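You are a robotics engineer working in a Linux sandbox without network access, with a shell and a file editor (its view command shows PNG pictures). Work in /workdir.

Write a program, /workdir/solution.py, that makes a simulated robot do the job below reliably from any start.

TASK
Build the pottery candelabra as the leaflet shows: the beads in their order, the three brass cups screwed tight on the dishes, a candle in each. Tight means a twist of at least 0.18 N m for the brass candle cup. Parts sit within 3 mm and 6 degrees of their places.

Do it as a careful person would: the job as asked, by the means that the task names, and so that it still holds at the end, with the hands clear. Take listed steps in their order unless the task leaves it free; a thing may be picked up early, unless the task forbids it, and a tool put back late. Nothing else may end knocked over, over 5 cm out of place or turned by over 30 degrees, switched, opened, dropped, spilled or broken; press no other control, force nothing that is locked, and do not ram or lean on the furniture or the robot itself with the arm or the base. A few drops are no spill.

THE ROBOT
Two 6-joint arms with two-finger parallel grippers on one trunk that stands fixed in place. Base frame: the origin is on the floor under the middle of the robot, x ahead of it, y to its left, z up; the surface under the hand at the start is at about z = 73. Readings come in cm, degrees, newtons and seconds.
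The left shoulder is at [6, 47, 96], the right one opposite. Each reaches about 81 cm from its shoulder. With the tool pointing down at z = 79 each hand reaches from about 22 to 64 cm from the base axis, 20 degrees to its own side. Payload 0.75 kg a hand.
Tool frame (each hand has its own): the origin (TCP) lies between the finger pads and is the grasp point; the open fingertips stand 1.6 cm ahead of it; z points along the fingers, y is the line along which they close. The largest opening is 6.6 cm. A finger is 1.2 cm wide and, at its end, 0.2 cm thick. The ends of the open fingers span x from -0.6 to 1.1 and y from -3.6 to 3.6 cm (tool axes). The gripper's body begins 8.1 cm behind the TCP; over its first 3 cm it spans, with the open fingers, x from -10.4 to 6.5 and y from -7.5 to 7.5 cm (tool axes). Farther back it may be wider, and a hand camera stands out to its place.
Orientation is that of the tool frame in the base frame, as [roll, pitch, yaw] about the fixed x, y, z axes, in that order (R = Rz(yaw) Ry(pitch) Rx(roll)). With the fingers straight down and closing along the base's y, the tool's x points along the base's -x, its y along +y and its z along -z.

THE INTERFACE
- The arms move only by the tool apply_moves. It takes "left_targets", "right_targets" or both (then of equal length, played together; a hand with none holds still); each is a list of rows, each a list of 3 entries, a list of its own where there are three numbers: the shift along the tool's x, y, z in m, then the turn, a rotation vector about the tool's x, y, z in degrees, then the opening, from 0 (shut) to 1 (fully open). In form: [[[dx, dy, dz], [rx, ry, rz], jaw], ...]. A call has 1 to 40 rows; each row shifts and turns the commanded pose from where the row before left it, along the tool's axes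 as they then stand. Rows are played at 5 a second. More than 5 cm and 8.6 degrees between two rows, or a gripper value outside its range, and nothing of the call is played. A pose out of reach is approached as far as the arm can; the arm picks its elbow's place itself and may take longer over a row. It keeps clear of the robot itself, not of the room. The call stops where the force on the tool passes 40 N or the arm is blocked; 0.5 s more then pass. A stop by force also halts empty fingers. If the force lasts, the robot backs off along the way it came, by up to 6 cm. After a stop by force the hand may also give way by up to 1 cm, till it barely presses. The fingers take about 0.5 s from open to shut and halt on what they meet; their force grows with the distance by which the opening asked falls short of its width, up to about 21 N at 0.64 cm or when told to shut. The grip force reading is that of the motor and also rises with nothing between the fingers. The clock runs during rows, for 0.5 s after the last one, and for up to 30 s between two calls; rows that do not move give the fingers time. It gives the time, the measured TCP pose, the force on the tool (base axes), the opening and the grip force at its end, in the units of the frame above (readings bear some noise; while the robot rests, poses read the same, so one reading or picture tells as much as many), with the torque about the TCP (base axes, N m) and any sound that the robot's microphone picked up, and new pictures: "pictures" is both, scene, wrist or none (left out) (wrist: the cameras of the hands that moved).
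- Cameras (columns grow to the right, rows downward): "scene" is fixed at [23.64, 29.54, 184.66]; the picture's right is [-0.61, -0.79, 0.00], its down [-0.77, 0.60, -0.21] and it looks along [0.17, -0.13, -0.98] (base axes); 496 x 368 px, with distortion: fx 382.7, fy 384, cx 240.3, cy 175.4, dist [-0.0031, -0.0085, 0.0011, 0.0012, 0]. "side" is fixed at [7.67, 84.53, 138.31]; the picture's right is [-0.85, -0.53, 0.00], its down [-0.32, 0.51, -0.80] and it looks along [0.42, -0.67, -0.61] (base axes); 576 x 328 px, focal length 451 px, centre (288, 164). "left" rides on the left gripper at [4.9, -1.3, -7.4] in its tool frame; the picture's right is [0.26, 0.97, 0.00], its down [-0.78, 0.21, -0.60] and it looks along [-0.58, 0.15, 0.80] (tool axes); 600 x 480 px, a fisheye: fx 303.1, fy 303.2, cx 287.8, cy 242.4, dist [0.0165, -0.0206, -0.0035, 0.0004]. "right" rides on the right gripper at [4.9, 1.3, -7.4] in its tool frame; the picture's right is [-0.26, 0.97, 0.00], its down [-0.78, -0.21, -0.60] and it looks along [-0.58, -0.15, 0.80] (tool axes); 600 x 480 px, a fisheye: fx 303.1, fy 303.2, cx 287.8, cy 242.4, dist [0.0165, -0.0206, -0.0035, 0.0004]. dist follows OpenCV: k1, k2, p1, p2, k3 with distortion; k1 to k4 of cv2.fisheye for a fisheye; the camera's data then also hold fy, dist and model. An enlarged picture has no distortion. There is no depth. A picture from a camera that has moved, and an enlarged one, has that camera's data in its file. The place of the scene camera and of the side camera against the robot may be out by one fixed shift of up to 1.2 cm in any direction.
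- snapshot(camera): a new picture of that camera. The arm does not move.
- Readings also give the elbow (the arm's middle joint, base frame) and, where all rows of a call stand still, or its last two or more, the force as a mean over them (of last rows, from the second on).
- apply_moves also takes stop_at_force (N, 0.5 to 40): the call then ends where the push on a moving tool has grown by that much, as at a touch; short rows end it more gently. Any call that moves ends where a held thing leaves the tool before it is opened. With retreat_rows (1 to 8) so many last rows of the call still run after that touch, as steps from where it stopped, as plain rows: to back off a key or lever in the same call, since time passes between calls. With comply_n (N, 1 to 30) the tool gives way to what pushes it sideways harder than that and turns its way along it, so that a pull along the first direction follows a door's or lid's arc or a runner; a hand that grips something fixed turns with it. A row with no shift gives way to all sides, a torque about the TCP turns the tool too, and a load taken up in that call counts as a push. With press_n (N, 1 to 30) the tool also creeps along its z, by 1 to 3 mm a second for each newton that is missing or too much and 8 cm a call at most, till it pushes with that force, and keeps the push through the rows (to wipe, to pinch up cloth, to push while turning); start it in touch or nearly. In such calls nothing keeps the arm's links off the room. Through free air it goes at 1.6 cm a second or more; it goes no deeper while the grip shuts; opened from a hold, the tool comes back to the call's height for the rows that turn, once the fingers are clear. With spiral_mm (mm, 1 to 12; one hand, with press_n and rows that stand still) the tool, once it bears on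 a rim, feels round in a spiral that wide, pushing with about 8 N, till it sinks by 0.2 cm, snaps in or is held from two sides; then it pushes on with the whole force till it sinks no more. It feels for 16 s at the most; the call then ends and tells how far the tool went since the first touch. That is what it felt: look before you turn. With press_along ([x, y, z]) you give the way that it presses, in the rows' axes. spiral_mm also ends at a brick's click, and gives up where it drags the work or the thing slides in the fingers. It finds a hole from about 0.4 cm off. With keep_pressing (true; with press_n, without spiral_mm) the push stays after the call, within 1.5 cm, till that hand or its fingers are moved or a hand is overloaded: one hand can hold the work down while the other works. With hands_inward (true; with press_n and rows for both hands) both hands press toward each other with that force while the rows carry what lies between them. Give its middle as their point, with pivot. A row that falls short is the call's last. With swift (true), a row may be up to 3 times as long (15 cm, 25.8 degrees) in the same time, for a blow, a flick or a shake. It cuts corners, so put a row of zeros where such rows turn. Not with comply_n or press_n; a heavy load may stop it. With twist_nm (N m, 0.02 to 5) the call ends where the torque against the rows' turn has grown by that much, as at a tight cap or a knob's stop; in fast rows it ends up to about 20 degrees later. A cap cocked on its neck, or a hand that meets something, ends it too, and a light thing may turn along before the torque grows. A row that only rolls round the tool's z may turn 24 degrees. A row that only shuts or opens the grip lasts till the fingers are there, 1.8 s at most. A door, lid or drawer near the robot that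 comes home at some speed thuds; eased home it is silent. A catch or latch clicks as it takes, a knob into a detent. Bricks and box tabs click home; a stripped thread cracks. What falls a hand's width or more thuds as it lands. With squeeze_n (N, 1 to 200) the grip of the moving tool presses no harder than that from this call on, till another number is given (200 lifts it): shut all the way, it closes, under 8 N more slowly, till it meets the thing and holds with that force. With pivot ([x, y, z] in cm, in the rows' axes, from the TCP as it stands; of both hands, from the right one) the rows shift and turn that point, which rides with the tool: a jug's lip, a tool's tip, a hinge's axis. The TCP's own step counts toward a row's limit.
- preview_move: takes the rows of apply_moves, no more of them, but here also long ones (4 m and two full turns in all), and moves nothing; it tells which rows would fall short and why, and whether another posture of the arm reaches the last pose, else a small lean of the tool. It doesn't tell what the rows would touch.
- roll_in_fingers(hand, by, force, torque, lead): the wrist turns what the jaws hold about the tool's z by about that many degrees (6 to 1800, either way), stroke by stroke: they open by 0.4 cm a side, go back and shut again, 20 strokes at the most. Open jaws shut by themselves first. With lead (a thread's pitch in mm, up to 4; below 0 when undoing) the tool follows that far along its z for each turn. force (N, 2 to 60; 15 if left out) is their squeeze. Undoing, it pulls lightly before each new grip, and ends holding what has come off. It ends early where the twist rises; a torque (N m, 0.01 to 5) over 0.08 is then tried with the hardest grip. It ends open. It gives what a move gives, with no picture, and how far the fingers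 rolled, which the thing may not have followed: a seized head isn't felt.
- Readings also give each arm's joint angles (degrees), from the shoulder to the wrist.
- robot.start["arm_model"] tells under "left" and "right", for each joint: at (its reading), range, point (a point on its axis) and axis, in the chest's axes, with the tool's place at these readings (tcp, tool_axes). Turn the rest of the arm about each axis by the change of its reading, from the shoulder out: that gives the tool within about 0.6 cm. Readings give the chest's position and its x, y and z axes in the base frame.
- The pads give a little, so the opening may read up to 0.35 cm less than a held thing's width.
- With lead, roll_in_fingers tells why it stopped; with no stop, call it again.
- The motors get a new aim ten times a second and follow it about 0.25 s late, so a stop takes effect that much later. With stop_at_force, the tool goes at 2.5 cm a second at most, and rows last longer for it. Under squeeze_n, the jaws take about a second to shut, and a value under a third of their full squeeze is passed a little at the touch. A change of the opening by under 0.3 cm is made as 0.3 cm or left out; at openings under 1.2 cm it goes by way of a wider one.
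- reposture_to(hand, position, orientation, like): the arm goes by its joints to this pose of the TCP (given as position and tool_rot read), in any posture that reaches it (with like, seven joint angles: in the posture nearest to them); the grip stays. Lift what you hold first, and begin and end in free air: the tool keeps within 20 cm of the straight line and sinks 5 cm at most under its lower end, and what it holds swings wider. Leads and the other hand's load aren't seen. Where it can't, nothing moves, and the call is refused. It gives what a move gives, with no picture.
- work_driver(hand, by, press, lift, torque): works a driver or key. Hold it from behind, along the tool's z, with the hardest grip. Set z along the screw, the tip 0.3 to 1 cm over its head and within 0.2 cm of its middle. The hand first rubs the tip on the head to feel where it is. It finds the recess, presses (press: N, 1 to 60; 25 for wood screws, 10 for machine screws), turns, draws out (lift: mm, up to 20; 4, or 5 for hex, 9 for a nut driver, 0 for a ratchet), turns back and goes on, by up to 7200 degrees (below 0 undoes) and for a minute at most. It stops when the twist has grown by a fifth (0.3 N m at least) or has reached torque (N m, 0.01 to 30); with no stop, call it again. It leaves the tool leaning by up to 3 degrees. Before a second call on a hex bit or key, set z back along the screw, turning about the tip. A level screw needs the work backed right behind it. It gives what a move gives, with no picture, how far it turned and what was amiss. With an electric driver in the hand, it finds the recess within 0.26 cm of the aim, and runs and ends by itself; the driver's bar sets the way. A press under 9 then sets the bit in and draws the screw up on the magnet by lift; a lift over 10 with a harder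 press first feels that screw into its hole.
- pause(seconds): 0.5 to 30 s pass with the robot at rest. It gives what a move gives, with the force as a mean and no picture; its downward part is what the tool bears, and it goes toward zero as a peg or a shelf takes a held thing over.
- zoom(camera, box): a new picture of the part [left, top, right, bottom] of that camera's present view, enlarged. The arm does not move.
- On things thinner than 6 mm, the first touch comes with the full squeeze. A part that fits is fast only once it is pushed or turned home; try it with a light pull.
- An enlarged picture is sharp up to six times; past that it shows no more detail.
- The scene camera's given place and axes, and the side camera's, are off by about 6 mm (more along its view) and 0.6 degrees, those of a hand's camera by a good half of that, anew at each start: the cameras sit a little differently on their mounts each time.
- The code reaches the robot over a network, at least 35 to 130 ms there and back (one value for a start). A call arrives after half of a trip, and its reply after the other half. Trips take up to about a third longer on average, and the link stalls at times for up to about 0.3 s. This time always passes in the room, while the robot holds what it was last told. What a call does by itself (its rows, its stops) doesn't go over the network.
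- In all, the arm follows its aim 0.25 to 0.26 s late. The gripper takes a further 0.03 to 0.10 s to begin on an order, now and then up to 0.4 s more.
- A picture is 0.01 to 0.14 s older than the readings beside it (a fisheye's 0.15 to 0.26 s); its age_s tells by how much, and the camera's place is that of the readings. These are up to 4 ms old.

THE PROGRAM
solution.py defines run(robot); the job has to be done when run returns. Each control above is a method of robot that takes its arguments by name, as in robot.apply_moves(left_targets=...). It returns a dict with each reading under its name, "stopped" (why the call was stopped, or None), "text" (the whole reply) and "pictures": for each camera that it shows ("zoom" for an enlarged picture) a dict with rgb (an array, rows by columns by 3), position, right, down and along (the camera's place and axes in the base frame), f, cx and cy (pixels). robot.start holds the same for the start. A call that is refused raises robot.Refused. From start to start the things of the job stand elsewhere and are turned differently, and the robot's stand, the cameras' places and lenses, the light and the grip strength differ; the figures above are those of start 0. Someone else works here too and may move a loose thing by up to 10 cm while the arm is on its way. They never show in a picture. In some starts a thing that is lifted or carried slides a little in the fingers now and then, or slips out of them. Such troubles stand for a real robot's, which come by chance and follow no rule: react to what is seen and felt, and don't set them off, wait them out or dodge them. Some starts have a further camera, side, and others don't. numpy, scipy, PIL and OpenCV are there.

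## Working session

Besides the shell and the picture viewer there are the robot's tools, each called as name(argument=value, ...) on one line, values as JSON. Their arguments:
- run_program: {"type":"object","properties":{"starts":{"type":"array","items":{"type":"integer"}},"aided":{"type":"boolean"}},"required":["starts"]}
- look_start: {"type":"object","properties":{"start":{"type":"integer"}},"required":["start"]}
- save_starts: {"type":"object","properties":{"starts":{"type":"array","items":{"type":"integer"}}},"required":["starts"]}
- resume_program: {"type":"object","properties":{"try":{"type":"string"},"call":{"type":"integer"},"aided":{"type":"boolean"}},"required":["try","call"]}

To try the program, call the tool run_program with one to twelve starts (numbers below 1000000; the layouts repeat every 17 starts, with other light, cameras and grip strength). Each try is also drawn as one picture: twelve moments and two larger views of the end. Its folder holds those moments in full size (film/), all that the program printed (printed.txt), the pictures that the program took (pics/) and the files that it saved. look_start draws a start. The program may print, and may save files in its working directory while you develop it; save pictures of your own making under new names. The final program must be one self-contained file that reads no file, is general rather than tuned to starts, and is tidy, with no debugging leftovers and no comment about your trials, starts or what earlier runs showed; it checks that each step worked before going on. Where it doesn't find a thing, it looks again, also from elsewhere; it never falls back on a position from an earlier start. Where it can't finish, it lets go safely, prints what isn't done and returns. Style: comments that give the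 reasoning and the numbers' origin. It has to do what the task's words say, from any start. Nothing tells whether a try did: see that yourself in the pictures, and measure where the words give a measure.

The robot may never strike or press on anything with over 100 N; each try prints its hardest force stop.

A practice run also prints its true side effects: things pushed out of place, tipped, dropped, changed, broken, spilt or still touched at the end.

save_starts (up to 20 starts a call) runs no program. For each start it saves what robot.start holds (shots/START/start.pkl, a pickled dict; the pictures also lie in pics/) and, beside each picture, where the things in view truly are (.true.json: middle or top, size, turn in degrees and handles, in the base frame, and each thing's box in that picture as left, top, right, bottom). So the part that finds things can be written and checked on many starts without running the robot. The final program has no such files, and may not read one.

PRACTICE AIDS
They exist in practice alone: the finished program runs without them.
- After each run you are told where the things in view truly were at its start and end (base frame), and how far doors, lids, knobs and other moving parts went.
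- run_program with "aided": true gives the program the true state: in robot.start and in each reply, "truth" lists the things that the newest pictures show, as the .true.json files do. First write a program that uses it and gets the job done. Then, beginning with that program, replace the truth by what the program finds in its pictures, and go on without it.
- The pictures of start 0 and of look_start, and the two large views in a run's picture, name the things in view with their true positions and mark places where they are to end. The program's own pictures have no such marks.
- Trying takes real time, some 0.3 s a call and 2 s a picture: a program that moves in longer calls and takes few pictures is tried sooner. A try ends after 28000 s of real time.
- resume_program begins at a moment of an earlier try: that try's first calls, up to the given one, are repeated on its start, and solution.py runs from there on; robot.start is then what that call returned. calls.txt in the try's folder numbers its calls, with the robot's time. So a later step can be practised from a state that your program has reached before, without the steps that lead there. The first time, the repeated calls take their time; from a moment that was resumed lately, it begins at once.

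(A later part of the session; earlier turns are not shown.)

```bash
cd /workdir && grep -v "  follow" runs/022_start6/debug.txt | grep -v "    thread" | awk -F'[][ ]' '($2>=310 && $2<=358)' | cut -c1-200 | grep -v "settle\|base in map\|offset"; echo; grep -v "  follow" runs/022_start7/debug.txt | grep -v "    thread" | awk -F'[][ ]' '($2>=314 && $2<=348)' | cut -c1-200 | grep -v "settle\|base in map\|offset"; echo;  grep -v "    thread" runs/022_start5/debug.txt | awk -F'[][ ]' '($2>=598 && $2<=620) || ($2>=798 && $2<=817)' | cut -c1-200 | grep -v "settle\|base in map\|offset"
```

```text
[310 522s] sight right score 0.72 len 99 doubt 0.35 [-0.    0.09 -0.08 -0.1   0.15  0.11]
[310 522s] top dish 0.60 len 53 [ 0.04  0.04 -0.05] tilt 0.9
[310 522s] checkpoint
[310 522s] ===== put a cup on rod 1
[310 522s] grasp left cup [50.88 45.27 75.3 ] cost 6.5 lean 0 [ 2.22 36.6  95.52 -0.   47.87  0.  ]
[313 532s] locate cup 0.51 len 36 [51.8  45.63 74.84] [ 0.92  0.36 -0.46] axis [-0.01  0.02  1.  ] [0.51 0.5  0.47 0.45 0.44 0.44]
[313 532s] grasp left cup [51.8  45.63 74.84] cost 5.9 lean 0 [ 1.16 38.29 93.29  1.65 48.11 -1.66]
[314 535s] near 0.53 [-0.11 -0.01  0.13]
[317 538s] at grasp [-0.02 -0.03 -0.  ]
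[318 539s] gap 2.69 31.1
[319 541s] in hand cup 0.59 [-0.1   0.02  1.02] [-0.13  0.02 -0.08] turn [ 3.5  -0.49 -0.11] gap 2.69
[319 541s] mount cost 1017.8 lean 5 [ 49.22  11.89 118.13  -6.54  48.26  -2.84]
[319 541s] set down left cup [51.   45.   75.38] [0. 0. 1.] cost 0.4
[320 544s] in hand cup 0.56 [-0.07  0.03  0.97] [ 0.03  0.03 -0.04] turn [-0.25 -0.27 -0.02] gap 2.69
[324 551s] grasp left cup [51.04 45.01 75.17] cost 5.6 lean 0 [ 2.59 36.94 95.17 -0.15 47.77  0.15]
[325 554s] locate cup 0.59 len 24 [51.22 45.44 75.05] [ 0.19  0.42 -0.12] axis [ 0.21  0.05 -0.98] [0.59 0.56 0.51 0.49 0.48 0.46]
[325 554s] grasp left cup [51.22 45.44 75.05] cost 36.4 lean 135 [-4.74 58.07 59.87 14.53 91.9  18.25]
[326 557s] locate cup 0.75 len 18 [50.74 45.1  76.13] [-0.49 -0.34  1.08] axis [-0.17 -0.08 -0.98] [0.75 0.75 0.51 0.48 0.47 0.46]
[326 557s] grasp left cup [50.74 45.1  76.13] cost 37.4 lean 135 [-17.55  44.69  94.66  53.18  64.86  59.63]
[327 562s] locate cup 0.62 len 27 [50.99 45.7  76.2 ] [0.25 0.6  0.07] axis [ 0.09  0.05 -0.99] [0.62 0.56 0.56 0.5  0.49 0.49]
[327 562s] grasp left cup [50.99 45.7  76.2 ] cost 35.9 lean 135 [-17.02  41.09  99.28  54.15  57.32  41.03]
[328 566s] near 0.56 [-0.13 -0.09 -0.02]
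[331 568s] at grasp [-0.02  0.09  0.07]
[332 570s] gap 2.72 31.1
[333 572s] in hand cup 0.71 [ 0.27 -0.01  1.66] [ 0.24 -0.01  0.49] turn [-1.06  9.44 -1.12] gap 2.72
[333 572s] mount cost 2000.0 lean 145 [  48.08   79.72  114.38 -172.14  159.06 -179.93]
[333 572s] set down left cup [51.   45.   75.26] [ 0.54  0.84 -0.  ] cost 22.0
[334 578s] in hand cup 0.76 [0.25 0.03 1.75] [-0.02  0.03  0.09] turn [-1.66  0.69 -1.2 ] gap 2.72
[338 584s] grasp left cup [ 41.63 -11.09  75.34] cost 15.1 lean 40 [58.49 58.42 61.73  0.   19.85 -0.  ]
[339 590s] locate cup 0.73 len 33 [ 41.   -12.24  75.4 ] [-0.63 -1.15  0.06] axis [-0.01  0.01  1.  ] [0.73 0.66 0.52 0.5  0.49 0.48]
[339 590s] grasp left cup [ 41.   -12.24  75.4 ] cost 15.1 lean 40 [59.51 59.45 59.99 -0.72 19.53  0.56]
[340 593s] near 0.77 [ 0.01 -0.02  0.  ]
[343 595s] at grasp [-0.07  0.1  -0.04]
[344 597s] gap 2.72 31.0
[345 599s] in hand cup 0.73 [-0.07  0.01  1.1 ] [-0.05  0.01  0.04] turn [ 0.16  0.15 -0.14] gap 2.72
[345 599s] mount cost 1021.6 lean 40 [  26.96   26.05  106.71   35.91   73.57 -138.15]
[345 599s] set down left cup [45.   18.   75.38] [0. 0. 1.] cost 2.6
[346 604s] in hand cup 0.78 [-0.06  0.01  1.09] [ 0.01  0.01 -0.01] turn [ 0.05  1.61 -0.06] gap 2.72
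[350 610s] grasp left cup [45.16 18.01 75.46] cost 5.5 lean 0 [36.57 41.71 84.83 -0.14 52.84  0.13]
[351 616s] locate cup 0.81 len 37 [45.04 17.96 75.63] [-0.13 -0.05  0.17] axis [-0.01  0.02  1.  ] [0.81 0.7  0.54 0.52 0.5  0.49]
[351 616s] grasp left cup [45.04 17.96 75.63] cost 5.6 lean 0 [36.57 41.09 85.66  0.28 52.09 -0.27]
[352 619s] near 0.75 [-0.03 -0.05 -0.06]
[356 622s] at grasp [-0.    0.02 -0.2 ]
[357 624s] gap 2.72 31.6
[358 626s] in hand cup 0.72 [-0.11  0.01  0.93] [-0.15  0.01  0.03] turn [-0.61  0.29 -0.  ] gap 2.72
[358 626s] mount cost 14.3 lean 1 [ 45.96  12.73 116.84   0.89  49.97  -0.96]

[315 551s] sight right score 0.69 len 128 doubt 0.35 [ 0.02  0.01 -0.   -0.04 -0.05  0.3 ]
[315 551s] top dish 0.72 len 54 [ 0.06  0.02 -0.04] tilt 0.7
[315 551s] checkpoint
[315 551s] ===== put a cup on rod 1
[315 551s] grasp left cup [71.84 17.84 75.26] cost 9.8 lean 45 [23.89 66.1  48.45 -0.   20.45  0.  ]
[318 560s] locate cup 0.76 len 33 [71.14 18.31 75.65] [-0.7   0.47  0.39] axis [-0.   -0.01  1.  ] [0.76 0.74 0.71 0.7  0.7  0.65]
[318 560s] grasp left cup [71.14 18.31 75.65] cost 8.4 lean 45 [23.9  63.45 53.11 -1.34 18.59  1.02]
[319 564s] near 0.78 [ 0.26 -0.13 -0.11]
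[322 566s] at grasp [0.03 0.   0.06]
[323 567s] gap 2.74 31.3
[324 569s] in hand cup 0.77 [0.03 0.01 1.23] [-0.05  0.01  0.07] turn [-0.15  1.71  0.15] gap 2.74
[324 569s] mount cost 1015.1 lean 46 [  41.42   44.91   73.47   39.77   87.16 -128.28]
[324 569s] set down left cup [54.   36.   74.48] [-0. -0.  1.] cost 2.3
[325 574s] in hand cup 0.78 [0.05 0.02 1.21] [ 0.03  0.02 -0.02] turn [ 0.64 -0.57 -0.66] gap 2.74
[329 580s] grasp left cup [54.13 35.94 74.55] cost 5.5 lean 0 [13.03 44.04 82.26 -0.21 53.45  0.19]
[330 585s] locate cup 0.55 len 37 [54.36 36.18 73.7 ] [ 0.23  0.24 -0.84] axis [-0.02  0.02  1.  ] [0.55 0.53 0.51 0.49 0.46 0.45]
[330 585s] grasp left cup [54.36 36.18 73.7 ] cost 6.3 lean 0 [12.17 44.76 82.82  1.38 51.21 -1.3 ]
[331 588s] near 0.54 [ 0.01 -0.08  0.32]
[334 591s] at grasp [ 0.13  0.03 -0.08]
[335 592s] gap 2.7 30.6
[336 594s] in hand cup 0.52 [ 0.22 -0.04  0.69] [ 0.04 -0.04 -0.33] turn [-0.5  -2.51 -0.  ] gap 2.7
[336 594s] mount cost 1000.0 lean 0 [ 58.23  30.01  88.7   -0.16  60.48 170.14]
[336 594s] set down left cup [54.   39.   74.48] [-0.  0.  1.] cost 0.5
[337 596s] in hand cup 0.78 [ 0.42 -0.01  0.38] [ 0.2  -0.01 -0.31] turn [-0.81  0.29 -0.01] gap 2.7
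[341 603s] grasp left cup [54.26 38.95 74.61] cost 5.5 lean 0 [ 9.4  43.22 83.79  0.24 52.69 -0.22]
[342 605s] locate cup 0.77 len 37 [54.11 38.9  74.79] [-0.15 -0.04  0.18] axis [-0.02 -0.    1.  ] [0.77 0.54 0.5  0.49 0.48 0.48]
[342 605s] grasp left cup [54.11 38.9  74.79] cost 5.6 lean 0 [ 9.68 42.33 85.18 -0.34 51.39  0.32]
[343 608s] near 0.75 [ 0.    0.02 -0.12]
[346 611s] at grasp [-0.08  0.01 -0.12]
[347 612s] gap 2.74 31.0
[348 614s] in hand cup 0.76 [0.04 0.01 1.04] [0.07 0.01 0.07] turn [-0.41  0.6  -0.  ] gap 2.74
[348 614s] mount cost 8.6 lean 0 [58.07 30.29 87.42  0.25 61.77 -0.21]

[599 999s]   follow left 11 miss [-0.44 -0.4   0.42  0.06 -0.3  -0.37] xyz [-0.33 -0.17 -0.15] F [-1.4, 4.3, 0.5] 
[599 999s] locate cup 0.76 len 24 [23.56 -0.76 74.9 ] [ 0.01 -0.11  0.56] axis [-0.05 -0.16 -0.99] [0.76 0.72 0.44 0.42 0.42 0.42]
[599 999s] grasp left cup [23.56 -0.76 74.9 ] cost 52.8 lean 135 [ 82.69  59.9   58.27 -32.8   82.22 -44.18]
[600 1002s]   follow left 8 miss [  7.5    8.09 -10.98 -14.5   11.93   5.45] xyz [ 1.83  1.33 -0.42] F [-0.3, 4.7, 1.1] 
[600 1002s] locate cup 0.66 len 38 [23.59 -0.56 73.66] [ 0.03  0.2  -1.24] axis [-0. -0.  1.] [0.66 0.64 0.54 0.52 0.38 0.37]
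[600 1002s] grasp left cup [23.59 -0.56 73.66] cost 23.7 lean 0 [ 69.81  47.33  77.62  -0.14  55.01 -69.82]
[601 1005s]   follow left 7 miss [  7.05  -1.59  -2.86 -18.27   2.52  14.51] xyz [ 0.42  0.67 -1.96] F [1.7, -3.4, -0.5] 
[601 1005s] locate cup 0.74 len 34 [23.62 -0.68 74.41] [ 0.04 -0.13  0.75] axis [-0.  0.  1.] [0.74 0.72 0.55 0.53 0.53 0.52]
[601 1005s] grasp left cup [23.62 -0.68 74.41] cost 22.1 lean 0 [ 69.77  46.59  77.38   0.01  55.82 -59.96]
[602 1008s]   follow left 6 miss [  5.66  -0.06  -2.38 -19.27   2.06  14.94] xyz [-0.45 -0.18 -0.33] F [-0.9, 3.7, 0.9] 
[602 1008s] near 0.74 [-0.01 -0.02 -0.01]
[603 1010s]   follow left 3 miss [  3.3   -2.77   0.51 -18.58  -3.58  15.35] xyz [-1.85 -1.25  0.09] F [-4.5, 1.4, 9.5] 
[604 1011s]   follow left 2 miss [  2.48  -3.91   1.2  -17.29  -3.94  12.74] xyz [-1.5  -1.78  0.1 ] F [-6.5, 2.4, 3.5] 
[605 1012s]   follow left 2 miss [  0.7   -1.43   1.7  -15.49  -6.56  10.08] xyz [-2.11 -2.63  3.16] F [-4.5, 5.4, 8.7] 
[606 1013s] stopped stopped in row 1 (left hand): the arm was blocked (hand on something outside); the commanded pose is now the measured one
[606 1013s] TROUBLE stopped in row 1 (left hand): the arm was blocked (hand on something outside)
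[608 1015s]   follow left 16 miss [ 23.79 -67.37  36.7  -60.03  11.17 111.65] xyz [  9.67 -23.74 -22.62] F [1.1, -1.9, -2.5] 
[618 1016s] survey [31.9  11.44 74.83] ['candle 59 23 0.78', 'candle 72 15 0.76', 'candle 56 49 0.75', 'ball 20 -4 0.43']
[619 1022s]   follow left 29 miss [ -1.81 -34.62  13.23 -59.91   2.35 111.5 ] xyz [-10.6  -15.91 -14.33] F [0.9, -0.5, 1.5] 
[619 1022s] sight left score 0.00 len 0 doubt 1.51 [0. 0. 0. 0. 0. 0.]
[619 1022s] TROUBLE the base is not where it was expected
[620 1023s]   follow left 29 miss [ 24.32 -67.24  36.8  -59.85  11.35 111.5 ] xyz [ 10.23 -23.67 -22.54] F [0.8, -0.3, -0.2] 
[798 1313s]   follow left 1 miss [ 0.04  0.09  0.13 -0.08 -0.17  0.16] xyz [ 0.   -0.01  0.11] F [-0.4, -1.5, 1.4] touch
[799 1314s]   follow left 1 miss [ 0.01  0.26 -0.1  -0.03 -0.01  0.17] xyz [-0.01  0.03  0.13] F [0.8, -2.2, 2.1] touch
[800 1315s]   follow left 1 miss [-0.06  0.29 -0.31  0.08  0.22 -0.03] xyz [-0.03  0.04  0.06] F [0.3, -3.2, 1.6] touch
[800 1315s] entered True
[801 1316s]   follow left 2 miss [-0.03  0.9  -0.28  0.28 -0.37  0.1 ] xyz [0.01 0.12 0.59] F [-0.3, -1.7, 6.9] touch
[801 1316s] down [-0.13  0.06 -1.54] -1.68 [-0.3, -1.7, 6.9]
[802 1316s]   follow left 1 miss [-0.02  0.    0.02 -0.01 -0.03  0.  ] xyz [-0.01 -0.01  0.01] F [2.0, -5.4, -2.0] touch
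[803 1318s]   follow left 0 miss [-0.03 -0.07 -0.09 -0.   -0.16  0.06] xyz [-0.05  0.08 -0.03] F [0.2, -2.5, -1.8] touch
[804 1320s]   follow left 7 miss [ 0.24  0.28  0.03  0.22 -0.17  0.56] xyz [0.17 0.13 0.26] F [-0.1, 1.0, -1.4] 
[804 1320s] sight left score 0.93 len 10 doubt 0.35 [ 0.01 -0.01  0.01  0.01 -0.02  0.01]
[804 1320s] TROUBLE the base is not where it was expected
[805 1326s]   follow left 22 miss [-0.19 -0.03 -0.1  -0.09  0.13 -0.34] xyz [-0.12 -0.03 -0.07] F [0.6, -1.9, 0.8] 
[815 1327s] survey [31.5  10.64 74.83] ['candle 59 23 0.77', 'candle 56 49 0.76']
[816 1334s]   follow left 9 miss [-0.08  0.04 -0.09 -0.    0.16  0.29] xyz [-0.05 -0.05 -0.01] F [-1.8, 2.8, -0.6] 
[816 1334s] sight left score 0.69 len 288 doubt 1.54 [-0.1  -0.03 -0.08 -0.05  0.7  -0.21]
[817 1339s]   follow left 7 miss [ 0.53  0.02  0.13  0.08 -0.04 -0.31] xyz [0.28 0.15 0.09] F [1.6, -1.5, -1.0] 
[817 1339s] sight left score 0.66 len 200 doubt 0.27 [ 0.   -0.02  0.06  0.32 -0.09 -0.02]
[817 1339s] top candle 0.63 len 25 [-0.04  0.03  0.16] tilt 0.6
[817 1339s] checkpoint
[817 1339s] ===== put a candle on rod 3
[817 1339s] grasp left candle [59.04 22.96 77.22] cost 0.0 lean 30 [24.39 39.78 86.61  0.   23.62  0.  ]
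```

```bash
cd /workdir && ls && ls dev src && wc -l src/*.py && cat src/p1_geometry.py
```

```text
__pycache__
dev
pics
runs
shots
solution.py
src
start0
v
dev:
cal.pkl
data.py
e1.py
e10.py
e2.py
e3.py
e4.py
e5.py
e6.py
e7.py
e8.py
e9.py
env.py
exp_common.py
hook.py
lagdata.py
lib0.py
mk.sh
mont.py
mosaics.pkl
obs.pkl
refine.py
shapefit.py
sub.py
sv_1.pkl
sv_14.pkl
sv_16.pkl
sv_17.pkl
sv_22.pkl
sv_26.pkl
sv_29.pkl
sv_30.pkl
sv_32.pkl
t1.py
t10.py
t11.py
t12.py
t13.py
t14.py
t15.py
t16.py
t17.py
t18.py
t19.py
t2.py
t20.py
t21.py
t22.py
t3.py
t4.py
t5.py
t6.py
t7.py
t8.py
t9.py
vis0.py
x1.py
x2.py
x3.py

src:
p1_geometry.py
p2_outline.py
p3_arm.py
p4_base.py
p5_survey.py
p6_room.py
p7_plan.py
p8_job.py
  225 src/p1_geometry.py
  175 src/p2_outline.py
  307 src/p3_arm.py
   98 src/p4_base.py
  231 src/p5_survey.py
  130 src/p6_room.py
  253 src/p7_plan.py
  521 src/p8_job.py
 1940 total
"""Build the pottery candelabra: thread the beads and dishes, screw on the cups, set the candles.

Lengths are in cm and angles in degrees.  A pose is a pair (position, rotation matrix).
"""
from functools import partial

import cv2
import numpy as np

UP = np.array([0.0, 0.0, 1.0])


class Trouble(Exception):
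    """A step did not work; the message says which."""


# ------------------------------------------------------------------------------------ geometry

def unit(v):
    v = np.asarray(v, float)
    return v / np.maximum(np.linalg.norm(v, axis=-1, keepdims=True), 1e-12)


def norm(v):
    return np.linalg.norm(v, axis=-1)


def angle(a, b):
    return np.degrees(np.arccos(np.clip((unit(a) * unit(b)).sum(-1), -1, 1)))


def turn(vector):
    """Rotation matrix of a rotation vector."""
    return cv2.Rodrigues(np.radians(np.array(vector, float)))[0]


def turn_vector(R):
    """Rotation vector of a rotation matrix, exact for small angles too."""
    skew = np.array([R[2, 1] - R[1, 2], R[0, 2] - R[2, 0], R[1, 0] - R[0, 1]]) / 2
    return unit(skew) * np.degrees(np.arctan2(norm(skew), (np.trace(R) - 1) / 2))


def about(axis, degrees):
    """Rotation matrices about the x (0), y (1) or z (2) axis, for one angle or many."""
    a = np.radians(degrees)
    i, j = (axis + 1) % 3, (axis + 2) % 3
    R = np.zeros(np.shape(a) + (3, 3))
    R[..., axis, axis] = 1
    R[..., i, i] = R[..., j, j] = np.cos(a)
    R[..., j, i], R[..., i, j] = np.sin(a), -np.sin(a)
    return R


def frame(z):
    """Some rotation matrix whose third column lies along z."""
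    z = unit(z)
    y = unit(np.cross(z, np.eye(3)[np.abs(z).argmin()]))
    return np.c_[np.cross(y, z), y, z]


def swing(a, b):
    """The shortest rotation that takes direction a to direction b."""
    return turn(unit(np.cross(a, b)) * angle(a, b))


def across(v, axis):
    """The part of v at right angles to the unit vector axis."""
    return v - (v @ axis) * axis


# -------------------------------------------------------------------------------------- shapes

CIRCLE = about(2, np.arange(64) * 360 / 64)[:, :, 0]


def silhouette(cloud, eye, axis=None):
    """The points of a convex cloud that form its outline as seen from eye."""
    X = (cloud - eye) @ frame(cloud.mean(0) - eye if axis is None else axis)
    flat = (1000 * X[:, :2] / np.maximum(X[:, 2:], 0.05)).astype(np.float32)
    return cloud[cv2.convexHull(flat, returnPoints=False)[:, 0]]


def resample(loop, step):
    """Evenly spaced points on a closed loop, and the loop's direction at each."""
    closed = np.vstack([loop, loop[:1]])
    way = np.r_[0, np.cumsum(norm(np.diff(closed, axis=0)))]
    s = np.arange(step / 2, way[-1], step)

    def at(t):
        return np.stack([np.interp(t % way[-1], way, closed[:, k]) for k in range(3)], -1)
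    return at(s), unit(at(s + 0.3 * step) - at(s - 0.3 * step))


class Convex:
    """A convex body, given by its corners, of which only the silhouette is used."""

    def __init__(self, cloud, axis=None):
        self.cloud, self.axis = np.array(cloud, float), axis

    def loops(self, eye):
        return [silhouette(self.cloud, eye, self.axis)]

    def hides(self, points, eye):
        return np.zeros(len(points), bool)


class Turned:
    """A body of revolution about z: its outer profile upward and its inner one downward, as
    (radius, z), and the sharp rings that show as edges in a picture."""

    def __init__(self, outer, inner, rings):
        outer = np.array(outer, float)
        self.radius, self.half = outer[:, 0].max(), np.abs(outer[:, 1]).max()
        self.outer = outer
        self.cloud = np.vstack([CIRCLE * r + UP * z for r, z in outer])
        self.rings = [CIRCLE * r + UP * z for r, z in rings]
        # The cross-section as a picture of 0.01 cm cells, to look up what is solid.
        self.section = np.zeros((int(self.half * 200) + 3, int(self.radius * 100) + 3), np.uint8)
        polygon = (np.vstack([outer, inner]) + [0, self.half + 0.01]) * 100
        cv2.fillPoly(self.section, [np.round(polygon).astype(np.int32)], 1)

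    def loops(self, eye):
        return [silhouette(self.cloud, eye)] + self.rings

    def hides(self, points, eye):
        """Which points have this body between them and the eye."""
        d = unit(eye - points)
        a = np.maximum((d[:, :2] ** 2).sum(1), 1e-9)
        nearest = -(points[:, :2] * d[:, :2]).sum(1) / a
        chord = nearest ** 2 - ((points[:, :2] ** 2).sum(1) - self.radius ** 2) / a
        root = np.sqrt(np.maximum(chord, 0))
        ends = (np.array([[-self.half], [self.half]]) - points[:, 2]) / (d[:, 2] + 1e-9)
        first = np.maximum(np.maximum(nearest - root, ends.min(0)), 0.06)
        last = np.minimum(np.minimum(nearest + root, ends.max(0)), norm(eye - points))
        k = np.flatnonzero((chord > 0) & (last > first))
        t = first[k, None] + (last - first)[k, None] * np.linspace(0.02, 0.98, 20)
        X = points[k, None] + d[k, None] * t[..., None]
        row = ((X[..., 2] + self.half) * 100 + 1.5).astype(int)
        column = (norm(X[..., :2]) * 100 + 0.5).astype(int)
        hidden = np.zeros(len(points), bool)
        hidden[k] = self.section[np.clip(row, 0, self.section.shape[0] - 1),
                                 np.minimum(column, self.section.shape[1] - 1)].any(1)
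        return hidden


# The sizes below were measured on enlarged pictures of the parts.  z is from a part's middle.
BORE, CHAMFER, ROD_RADIUS = 0.47, 0.125, 0.39


def bead(radii, heights, rings=()):
    """A bead from the upper half of its profile; the lower half mirrors it."""
    upper = list(zip(radii, heights))
    top = heights[-1]
    mouth = [(BORE + CHAMFER, top), (BORE, top - CHAMFER)]
    rings = mouth + list(rings)

    def mirrored(profile):
        return [(r, -z) for r, z in profile[::-1]]
    return Turned(mirrored(upper) + upper, mouth + mirrored(mouth), rings + mirrored(rings))


QUARTER = np.linspace(0, 1, 7)
SHAPES = {
    'diamond': bead([2.1, 1.2], [0.4, 1.2], [(2.1, 0.4), (1.2, 1.2)]),
    'ball': bead(np.sqrt(1.9 ** 2 - (1.9 ** 2 - 1.1 ** 2) * QUARTER ** 2), 1.6 * QUARTER),
    'barrel': bead(1.65 - 0.47 * QUARTER ** 2, 2.5 * QUARTER, [(1.18, 2.5)]),
    'disc': bead(2.17 + 0.33 * np.cos(QUARTER * np.pi / 2),
                 0.37 + 0.33 * np.sin(QUARTER * np.pi / 2)),
    'dish': Turned([(2.3, -0.65), (2.79, -0.29), (2.9, 0.58), (2.83, 0.65)],
                   [(2.68, 0.65), (2.6, 0.61), (2.1, -0.15), (BORE, -0.15), (BORE, -0.52),
                    (BORE + CHAMFER, -0.65)],
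                   [(2.6, 0.61), (2.1, -0.15), (BORE, -0.15), (BORE, -0.52),
                    (BORE + CHAMFER, -0.65)]),
    'cup': Turned([(1.08, -1.48), (1.36, -1.2), (1.36, 1.48)],
                  [(1.16, 1.48), (1.04, 1.1), (1.04, -0.2), (0.4, -0.2), (0.4, -1.48)],
                  [(1.36, 1.48), (1.16, 1.48), (1.04, 1.1), (1.08, -1.48), (0.4, -1.48)]),
    'candle': Turned([(0.95, -3.4), (1.0, -3.3), (1.0, 2.65), (0.3, 3.0)],
                     [(0, 3.0), (0, -3.4)], [(1.0, 2.65)]),
}

# How much higher the next part's foot sits than this one's: cups and candles sit in a hollow.
RISE = {kind: 2 * shape.half for kind, shape in SHAPES.items()} | {'dish': 0.5, 'cup': 1.28}

# The base's own frame: the origin is at the middle rod's foot and x points to the round end.
PLATE_THICKNESS, PLATE_HALF_WIDTH = 1.83, 4.38
ROD_X = (-10.0, 0.0, 10.0)
ROD_LENGTH = (8.35, 10.95, 8.35)


def plate():
    """The base's plate: one end is a half circle, the other has rounded corners."""
    w, corner = PLATE_HALF_WIDTH, 2.15
    arcs = ((14.29 - w, 0, w, -90, 90, 13), (corner - 14.18, w - corner, corner, 90, 180, 7),
            (corner - 14.18, corner - w, corner, 180, 270, 7))
    edge = ((0.3, 0), (0.09, -0.09), (0, -0.3), (0, 0.25 - PLATE_THICKNESS),
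            (0.25, -PLATE_THICKNESS))
    return Convex(np.vstack([about(2, np.linspace(a0, a1, n))[:, :, 0] * (r - inset) + [x, y, z]
                             for inset, z in edge for x, y, r, a0, a1, n in arcs]), -UP)


def rod(length):
    h, tip = length / 2, ROD_RADIUS - 0.09
    return Turned([(ROD_RADIUS, -h), (ROD_RADIUS, h - 0.09), (tip, h)], [(0, h), (0, -h)],
                  [(tip, h)])


def alone(shape):
    """A model is a list of (shape, offset) that move as one."""
    return [(shape, np.zeros(3))]


BARE_BASE = alone(plate()) + [(rod(h), np.array([x, 0, h / 2])) for x, h in zip(ROD_X, ROD_LENGTH)]

# Sections of a finger in the tool's frame: z, least and greatest x, and least and greatest y
# counted from half the opening.  They were measured in the hand cameras' pictures.
FINGER = ((1.66, -0.2, 0.79, 0.0, 0.19), (-2.96, -1.8, 1.73, 0.43, 2.19),
          (-4.3, -2.7, 2.9, 0.5, 2.8), (-7.0, -3.0, 3.0, 0.7, 3.0))
FULL_OPENING = 6.6


def fingers(opening, sections=FINGER):
    return [(Convex([(x, side * (opening / 2 + y), z) for z, x0, x1, y0, y1 in sections
                     for x in (x0, x1) for y in (y0, y1)]), np.zeros(3)) for side in (1, -1)]
```

```bash
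cd /workdir && cat src/p2_outline.py
```

```text
# ---------------------------------------------------------------- fitting outlines to pictures

class View:
    """A picture together with the place of its camera (axes: right, down, along as rows)."""

    def __init__(self, picture, eye, axes):
        self.rgb, self.eye, self.axes = picture['rgb'], eye, axes
        self.focal = np.array([picture['f'], picture.get('fy', picture['f'])])
        self.centre = np.array([picture['cx'], picture['cy']]) - 0.5   # to pixel indices
        self.fisheye = picture['dist'] if picture.get('model') == 'fisheye' else None
        self.smooth = cv2.GaussianBlur(self.rgb.astype(np.float32), (0, 0), 0.7)
        self.mask = np.zeros(self.rgb.shape[:2], np.uint8)             # 1 where nothing counts
        if self.fisheye is not None:
            self.mask += 1
            cv2.circle(self.mask, tuple(int(c) for c in self.centre), 310, 0, -1)  # lit circle
        self.gradients = None

    def project(self, points):
        X = (points - self.eye) @ self.axes.T
        if self.fisheye is None:
            return self.centre + self.focal * X[..., :2] / np.maximum(X[..., 2:], 1e-3)
        r = np.maximum(norm(X[..., :2]), 1e-9)[..., None]
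        theta = np.arctan2(r, X[..., 2:])
        bend = np.polyval(np.r_[self.fisheye[::-1], 1], np.minimum(theta, 1.3) ** 2)
        return self.centre + self.focal * X[..., :2] / r * theta * bend

    def shows(self, pixels):
        height, width = self.mask.shape
        u, v = pixels[..., 0].astype(int), pixels[..., 1].astype(int)
        inside = (u > 2) & (v > 2) & (u < width - 3) & (v < height - 3)
        return inside & (self.mask[np.clip(v, 0, height - 1), np.clip(u, 0, width - 1)] == 0)

    def region(self, model, p, R, grow=0):
        """The pixels that a model covers, as a picture of 0 and 1."""
        covered = np.zeros_like(self.mask)
        for shape, offset in model:
            loop = silhouette((shape.cloud + offset) @ R.T + p, self.eye)
            pixels = np.clip(self.project(resample(loop, 0.2)[0]), -3000, 3000)
            cv2.fillPoly(covered, [np.round(pixels).astype(np.int32)], 1)
        disc = cv2.getStructuringElement(cv2.MORPH_ELLIPSE, (2 * abs(grow) + 1,) * 2)
        return (cv2.dilate if grow > 0 else cv2.erode)(covered, disc)

    def cover(self, model, p, R, grow=4):
        """Leave out what lies behind this model."""
        self.mask |= self.region(model, p, R, grow)


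def contour(model, eye, step):
    """Visible points on a model's edges, their directions, and the index of each one's shape."""
    points, tangents, owners = [], [], []
    for i, (shape, offset) in enumerate(model):
        for j, loop in enumerate(shape.loops(eye - offset)):
            P, T = resample(loop, step)
            seen = ~shape.hides(P, eye - offset) if j else np.ones(len(P), bool)
            points.append(P[seen] + offset)
            tangents.append(T[seen])
            owners.append(np.full(seen.sum(), i))
    P, T, owner = np.vstack(points), np.vstack(tangents), np.concatenate(owners)
    seen = np.ones(len(P), bool)
    if len(model) > 1:
        for i, (shape, offset) in enumerate(model):
            seen &= ~(shape.hides(P - offset, eye - offset) & (owner != i))
    return P[seen], T[seen], owner[seen]


def nearest_edges(view, pixels, normals, reach):
    """Along each normal, the signed way to the best edge nearby and its strength (0 to 1)."""
    half = int(np.ceil(2.5 * reach)) + 2
    way = np.arange(-half, half + 1.0)
    beside = (normals[:, ::-1] * [1, -1])[:, None, None] * np.array([-1.5, 0, 1.5])[:, None]
    grid = pixels[:, None, None] + normals[:, None, None] * way[:, None, None] + beside
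    grid = grid.astype(np.float32).reshape(len(pixels), -1, 2)
    colour = cv2.remap(view.smooth, grid[..., 0], grid[..., 1], cv2.INTER_LINEAR,
                       borderMode=cv2.BORDER_REPLICATE).reshape(len(pixels), -1, 3, 3).mean(2)
    # Contrast relative to the local colour, so that light and shade count alike.
    slope = norm((colour[:, 2:] - colour[:, :-2]) / (colour.mean(1, keepdims=True) + 25))
    before, here, after = slope[:, :-2], slope[:, 1:-1], slope[:, 2:]
    peak = (here >= before) & (here > after)
    shift = way[2:-2] + peak * 0.5 * (before - after) / np.minimum(before - 2 * here + after, -1e-9)
    strength = peak * here ** 2 / (here ** 2 + 0.07 ** 2)     # grain gives well under 0.07
    best = (strength * (1 + here) * np.exp(-0.5 * (shift / reach) ** 2)).argmax(1)
    rows = np.arange(len(pixels))
    return shift[rows, best], strength[rows, best]


def belief(shift, tilt, R=np.eye(3)):
    """Inverse covariance of a pose from its spreads along and about the axes of R."""
    spreads = np.r_[np.ones(3) * shift, np.ones(3) * tilt]
    axes = np.kron(np.eye(2), R)
    return axes @ np.diag(1 / spreads ** 2) @ axes.T


class Fit:
    """The pose at which a model's edges lie on those of a picture.

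    It starts at `start`, looks for edges within ever fewer pixels (`reaches`), and is held
    to the pose `expected` by the inverse covariance `weight`.  score is the share of the
    model's visible edge that was found, and info the inverse covariance that the picture gave.
    """

    def __init__(self, view, model, start, weight, reaches=(8, 5, 3, 2, 1.5), expected=None,
                 step=0.2):
        (p, R), (p0, R0) = start, expected or start
        self.p, self.R, self.score, self.length = p, R, 0.0, 0.0
        for reach in reaches:
            P, T, owner = contour(model, (view.eye - p) @ R, step)
            X = P @ R.T + p
            pixels = view.project(X)
            seen = view.shows(pixels)
            if seen.sum() < 8:
                return
            X, T, pixels, owner = X[seen], T[seen] @ R.T, pixels[seen], owner[seen]
            motion = (view.project(X[:, None] + 0.01 * np.eye(3)) - pixels[:, None]) / 0.01
            normals = unit((T[:, None] @ motion)[:, 0])[:, ::-1] * [1, -1]
            misses, strength = nearest_edges(view, pixels, normals, reach)
            pull = (motion @ normals[..., None])[..., 0]
            J = np.c_[pull, np.radians(np.cross(X - p, pull))]
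            back, change = np.r_[p0 - p, turn_vector(R0 @ R.T)], np.zeros(6)
            # An edge errs alike over some 2 cm of its length, by about a third of the reach.
            worth = step / 2 / (reach / 3) ** 2
            for scale in reach * np.array([1, 0.6, 0.4]):     # stray edges count less and less
                trust = strength / (1 + ((misses - J @ change) / scale) ** 2) ** 2 * worth
                self.info = (J.T * trust) @ J
                change = np.linalg.solve(self.info + weight, (J.T * trust) @ misses + weight @ back)
            p, R = p + change[:3], turn(change[3:]) @ R
        self.found = strength * np.exp(-0.5 * (misses - J @ change) ** 2)
        self.p, self.R, self.owner = p, R, owner
        self.score, self.length = self.found.mean(), len(owner) * step
        self.pixels = pixels  #DEV


def search(view, model, p, R, radius, count=2, step=0.25):
    """The best few places for a model within `radius` pixels of p, at the same distance."""
    pad = 2 * 200
    if view.gradients is None:
        # For each of eight directions, how much of an edge there is at each pixel.
        image = cv2.GaussianBlur(view.smooth, (0, 0), 1.2)
        level = 4 * (cv2.GaussianBlur(view.smooth, (0, 0), 5) + 25)
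        gx, gy = (cv2.Sobel(image, cv2.CV_32F, i, 1 - i) / level for i in (1, 0))
        slopes = [norm(gx * np.float32(np.cos(a)) + gy * np.float32(np.sin(a)))
                  for a in np.arange(8) * np.pi / 8]
        view.gradients = []
        for k in range(8):
            edge = np.maximum(slopes[k] - slopes[k - 4], 0)
            edge = cv2.dilate(edge / (edge + 0.08), np.ones((3, 3)))
            edge = np.where(view.mask, np.float32(0.15), cv2.GaussianBlur(edge, (0, 0), 1.5))
            view.gradients.append(np.pad(edge, pad, constant_values=0.15))
    radius = 2 * min(int(radius) // 2, 100)
    P, T, _ = contour(model, (view.eye - p) @ R, step)
    X = P @ R.T + p
    pixels = view.project(X)
    run = view.project(X + T @ R.T * 0.01) - pixels
    bins = np.round(np.arctan2(run[:, 1], run[:, 0]) * 8 / np.pi + 4).astype(int) % 8
    near = ((pixels > -190) & (pixels < np.array(view.mask.shape[::-1]) + 190)).all(1)
    votes = np.zeros((radius + 1, radius + 1))
    for (u, v), k in zip(np.round(pixels[near]).astype(int) + pad, bins[near]):
        votes += view.gradients[k][v - radius:v + radius + 1:2, u - radius:u + radius + 1:2]
    places = []
    for _ in range(count):
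        v, u = np.unravel_index(votes.argmax(), votes.shape)
        votes[max(0, v - 5):v + 6, max(0, u - 5):u + 6] = 0
        goal, place = view.project(p) + 2 * np.array([u, v]) - radius, p
        for _ in range(4):
            sideways = frame(place - view.eye)[:, :2].T
            motion = (view.project(place + 0.01 * sideways) - view.project(place)) / 0.01
            place = place + np.linalg.solve(motion.T, goal - view.project(place)) @ sideways
            place = view.eye + unit(place - view.eye) * norm(p - view.eye)
        places.append(place)
    return places


def best(fits):
    return max(fits, key=lambda fit: fit.score)
```

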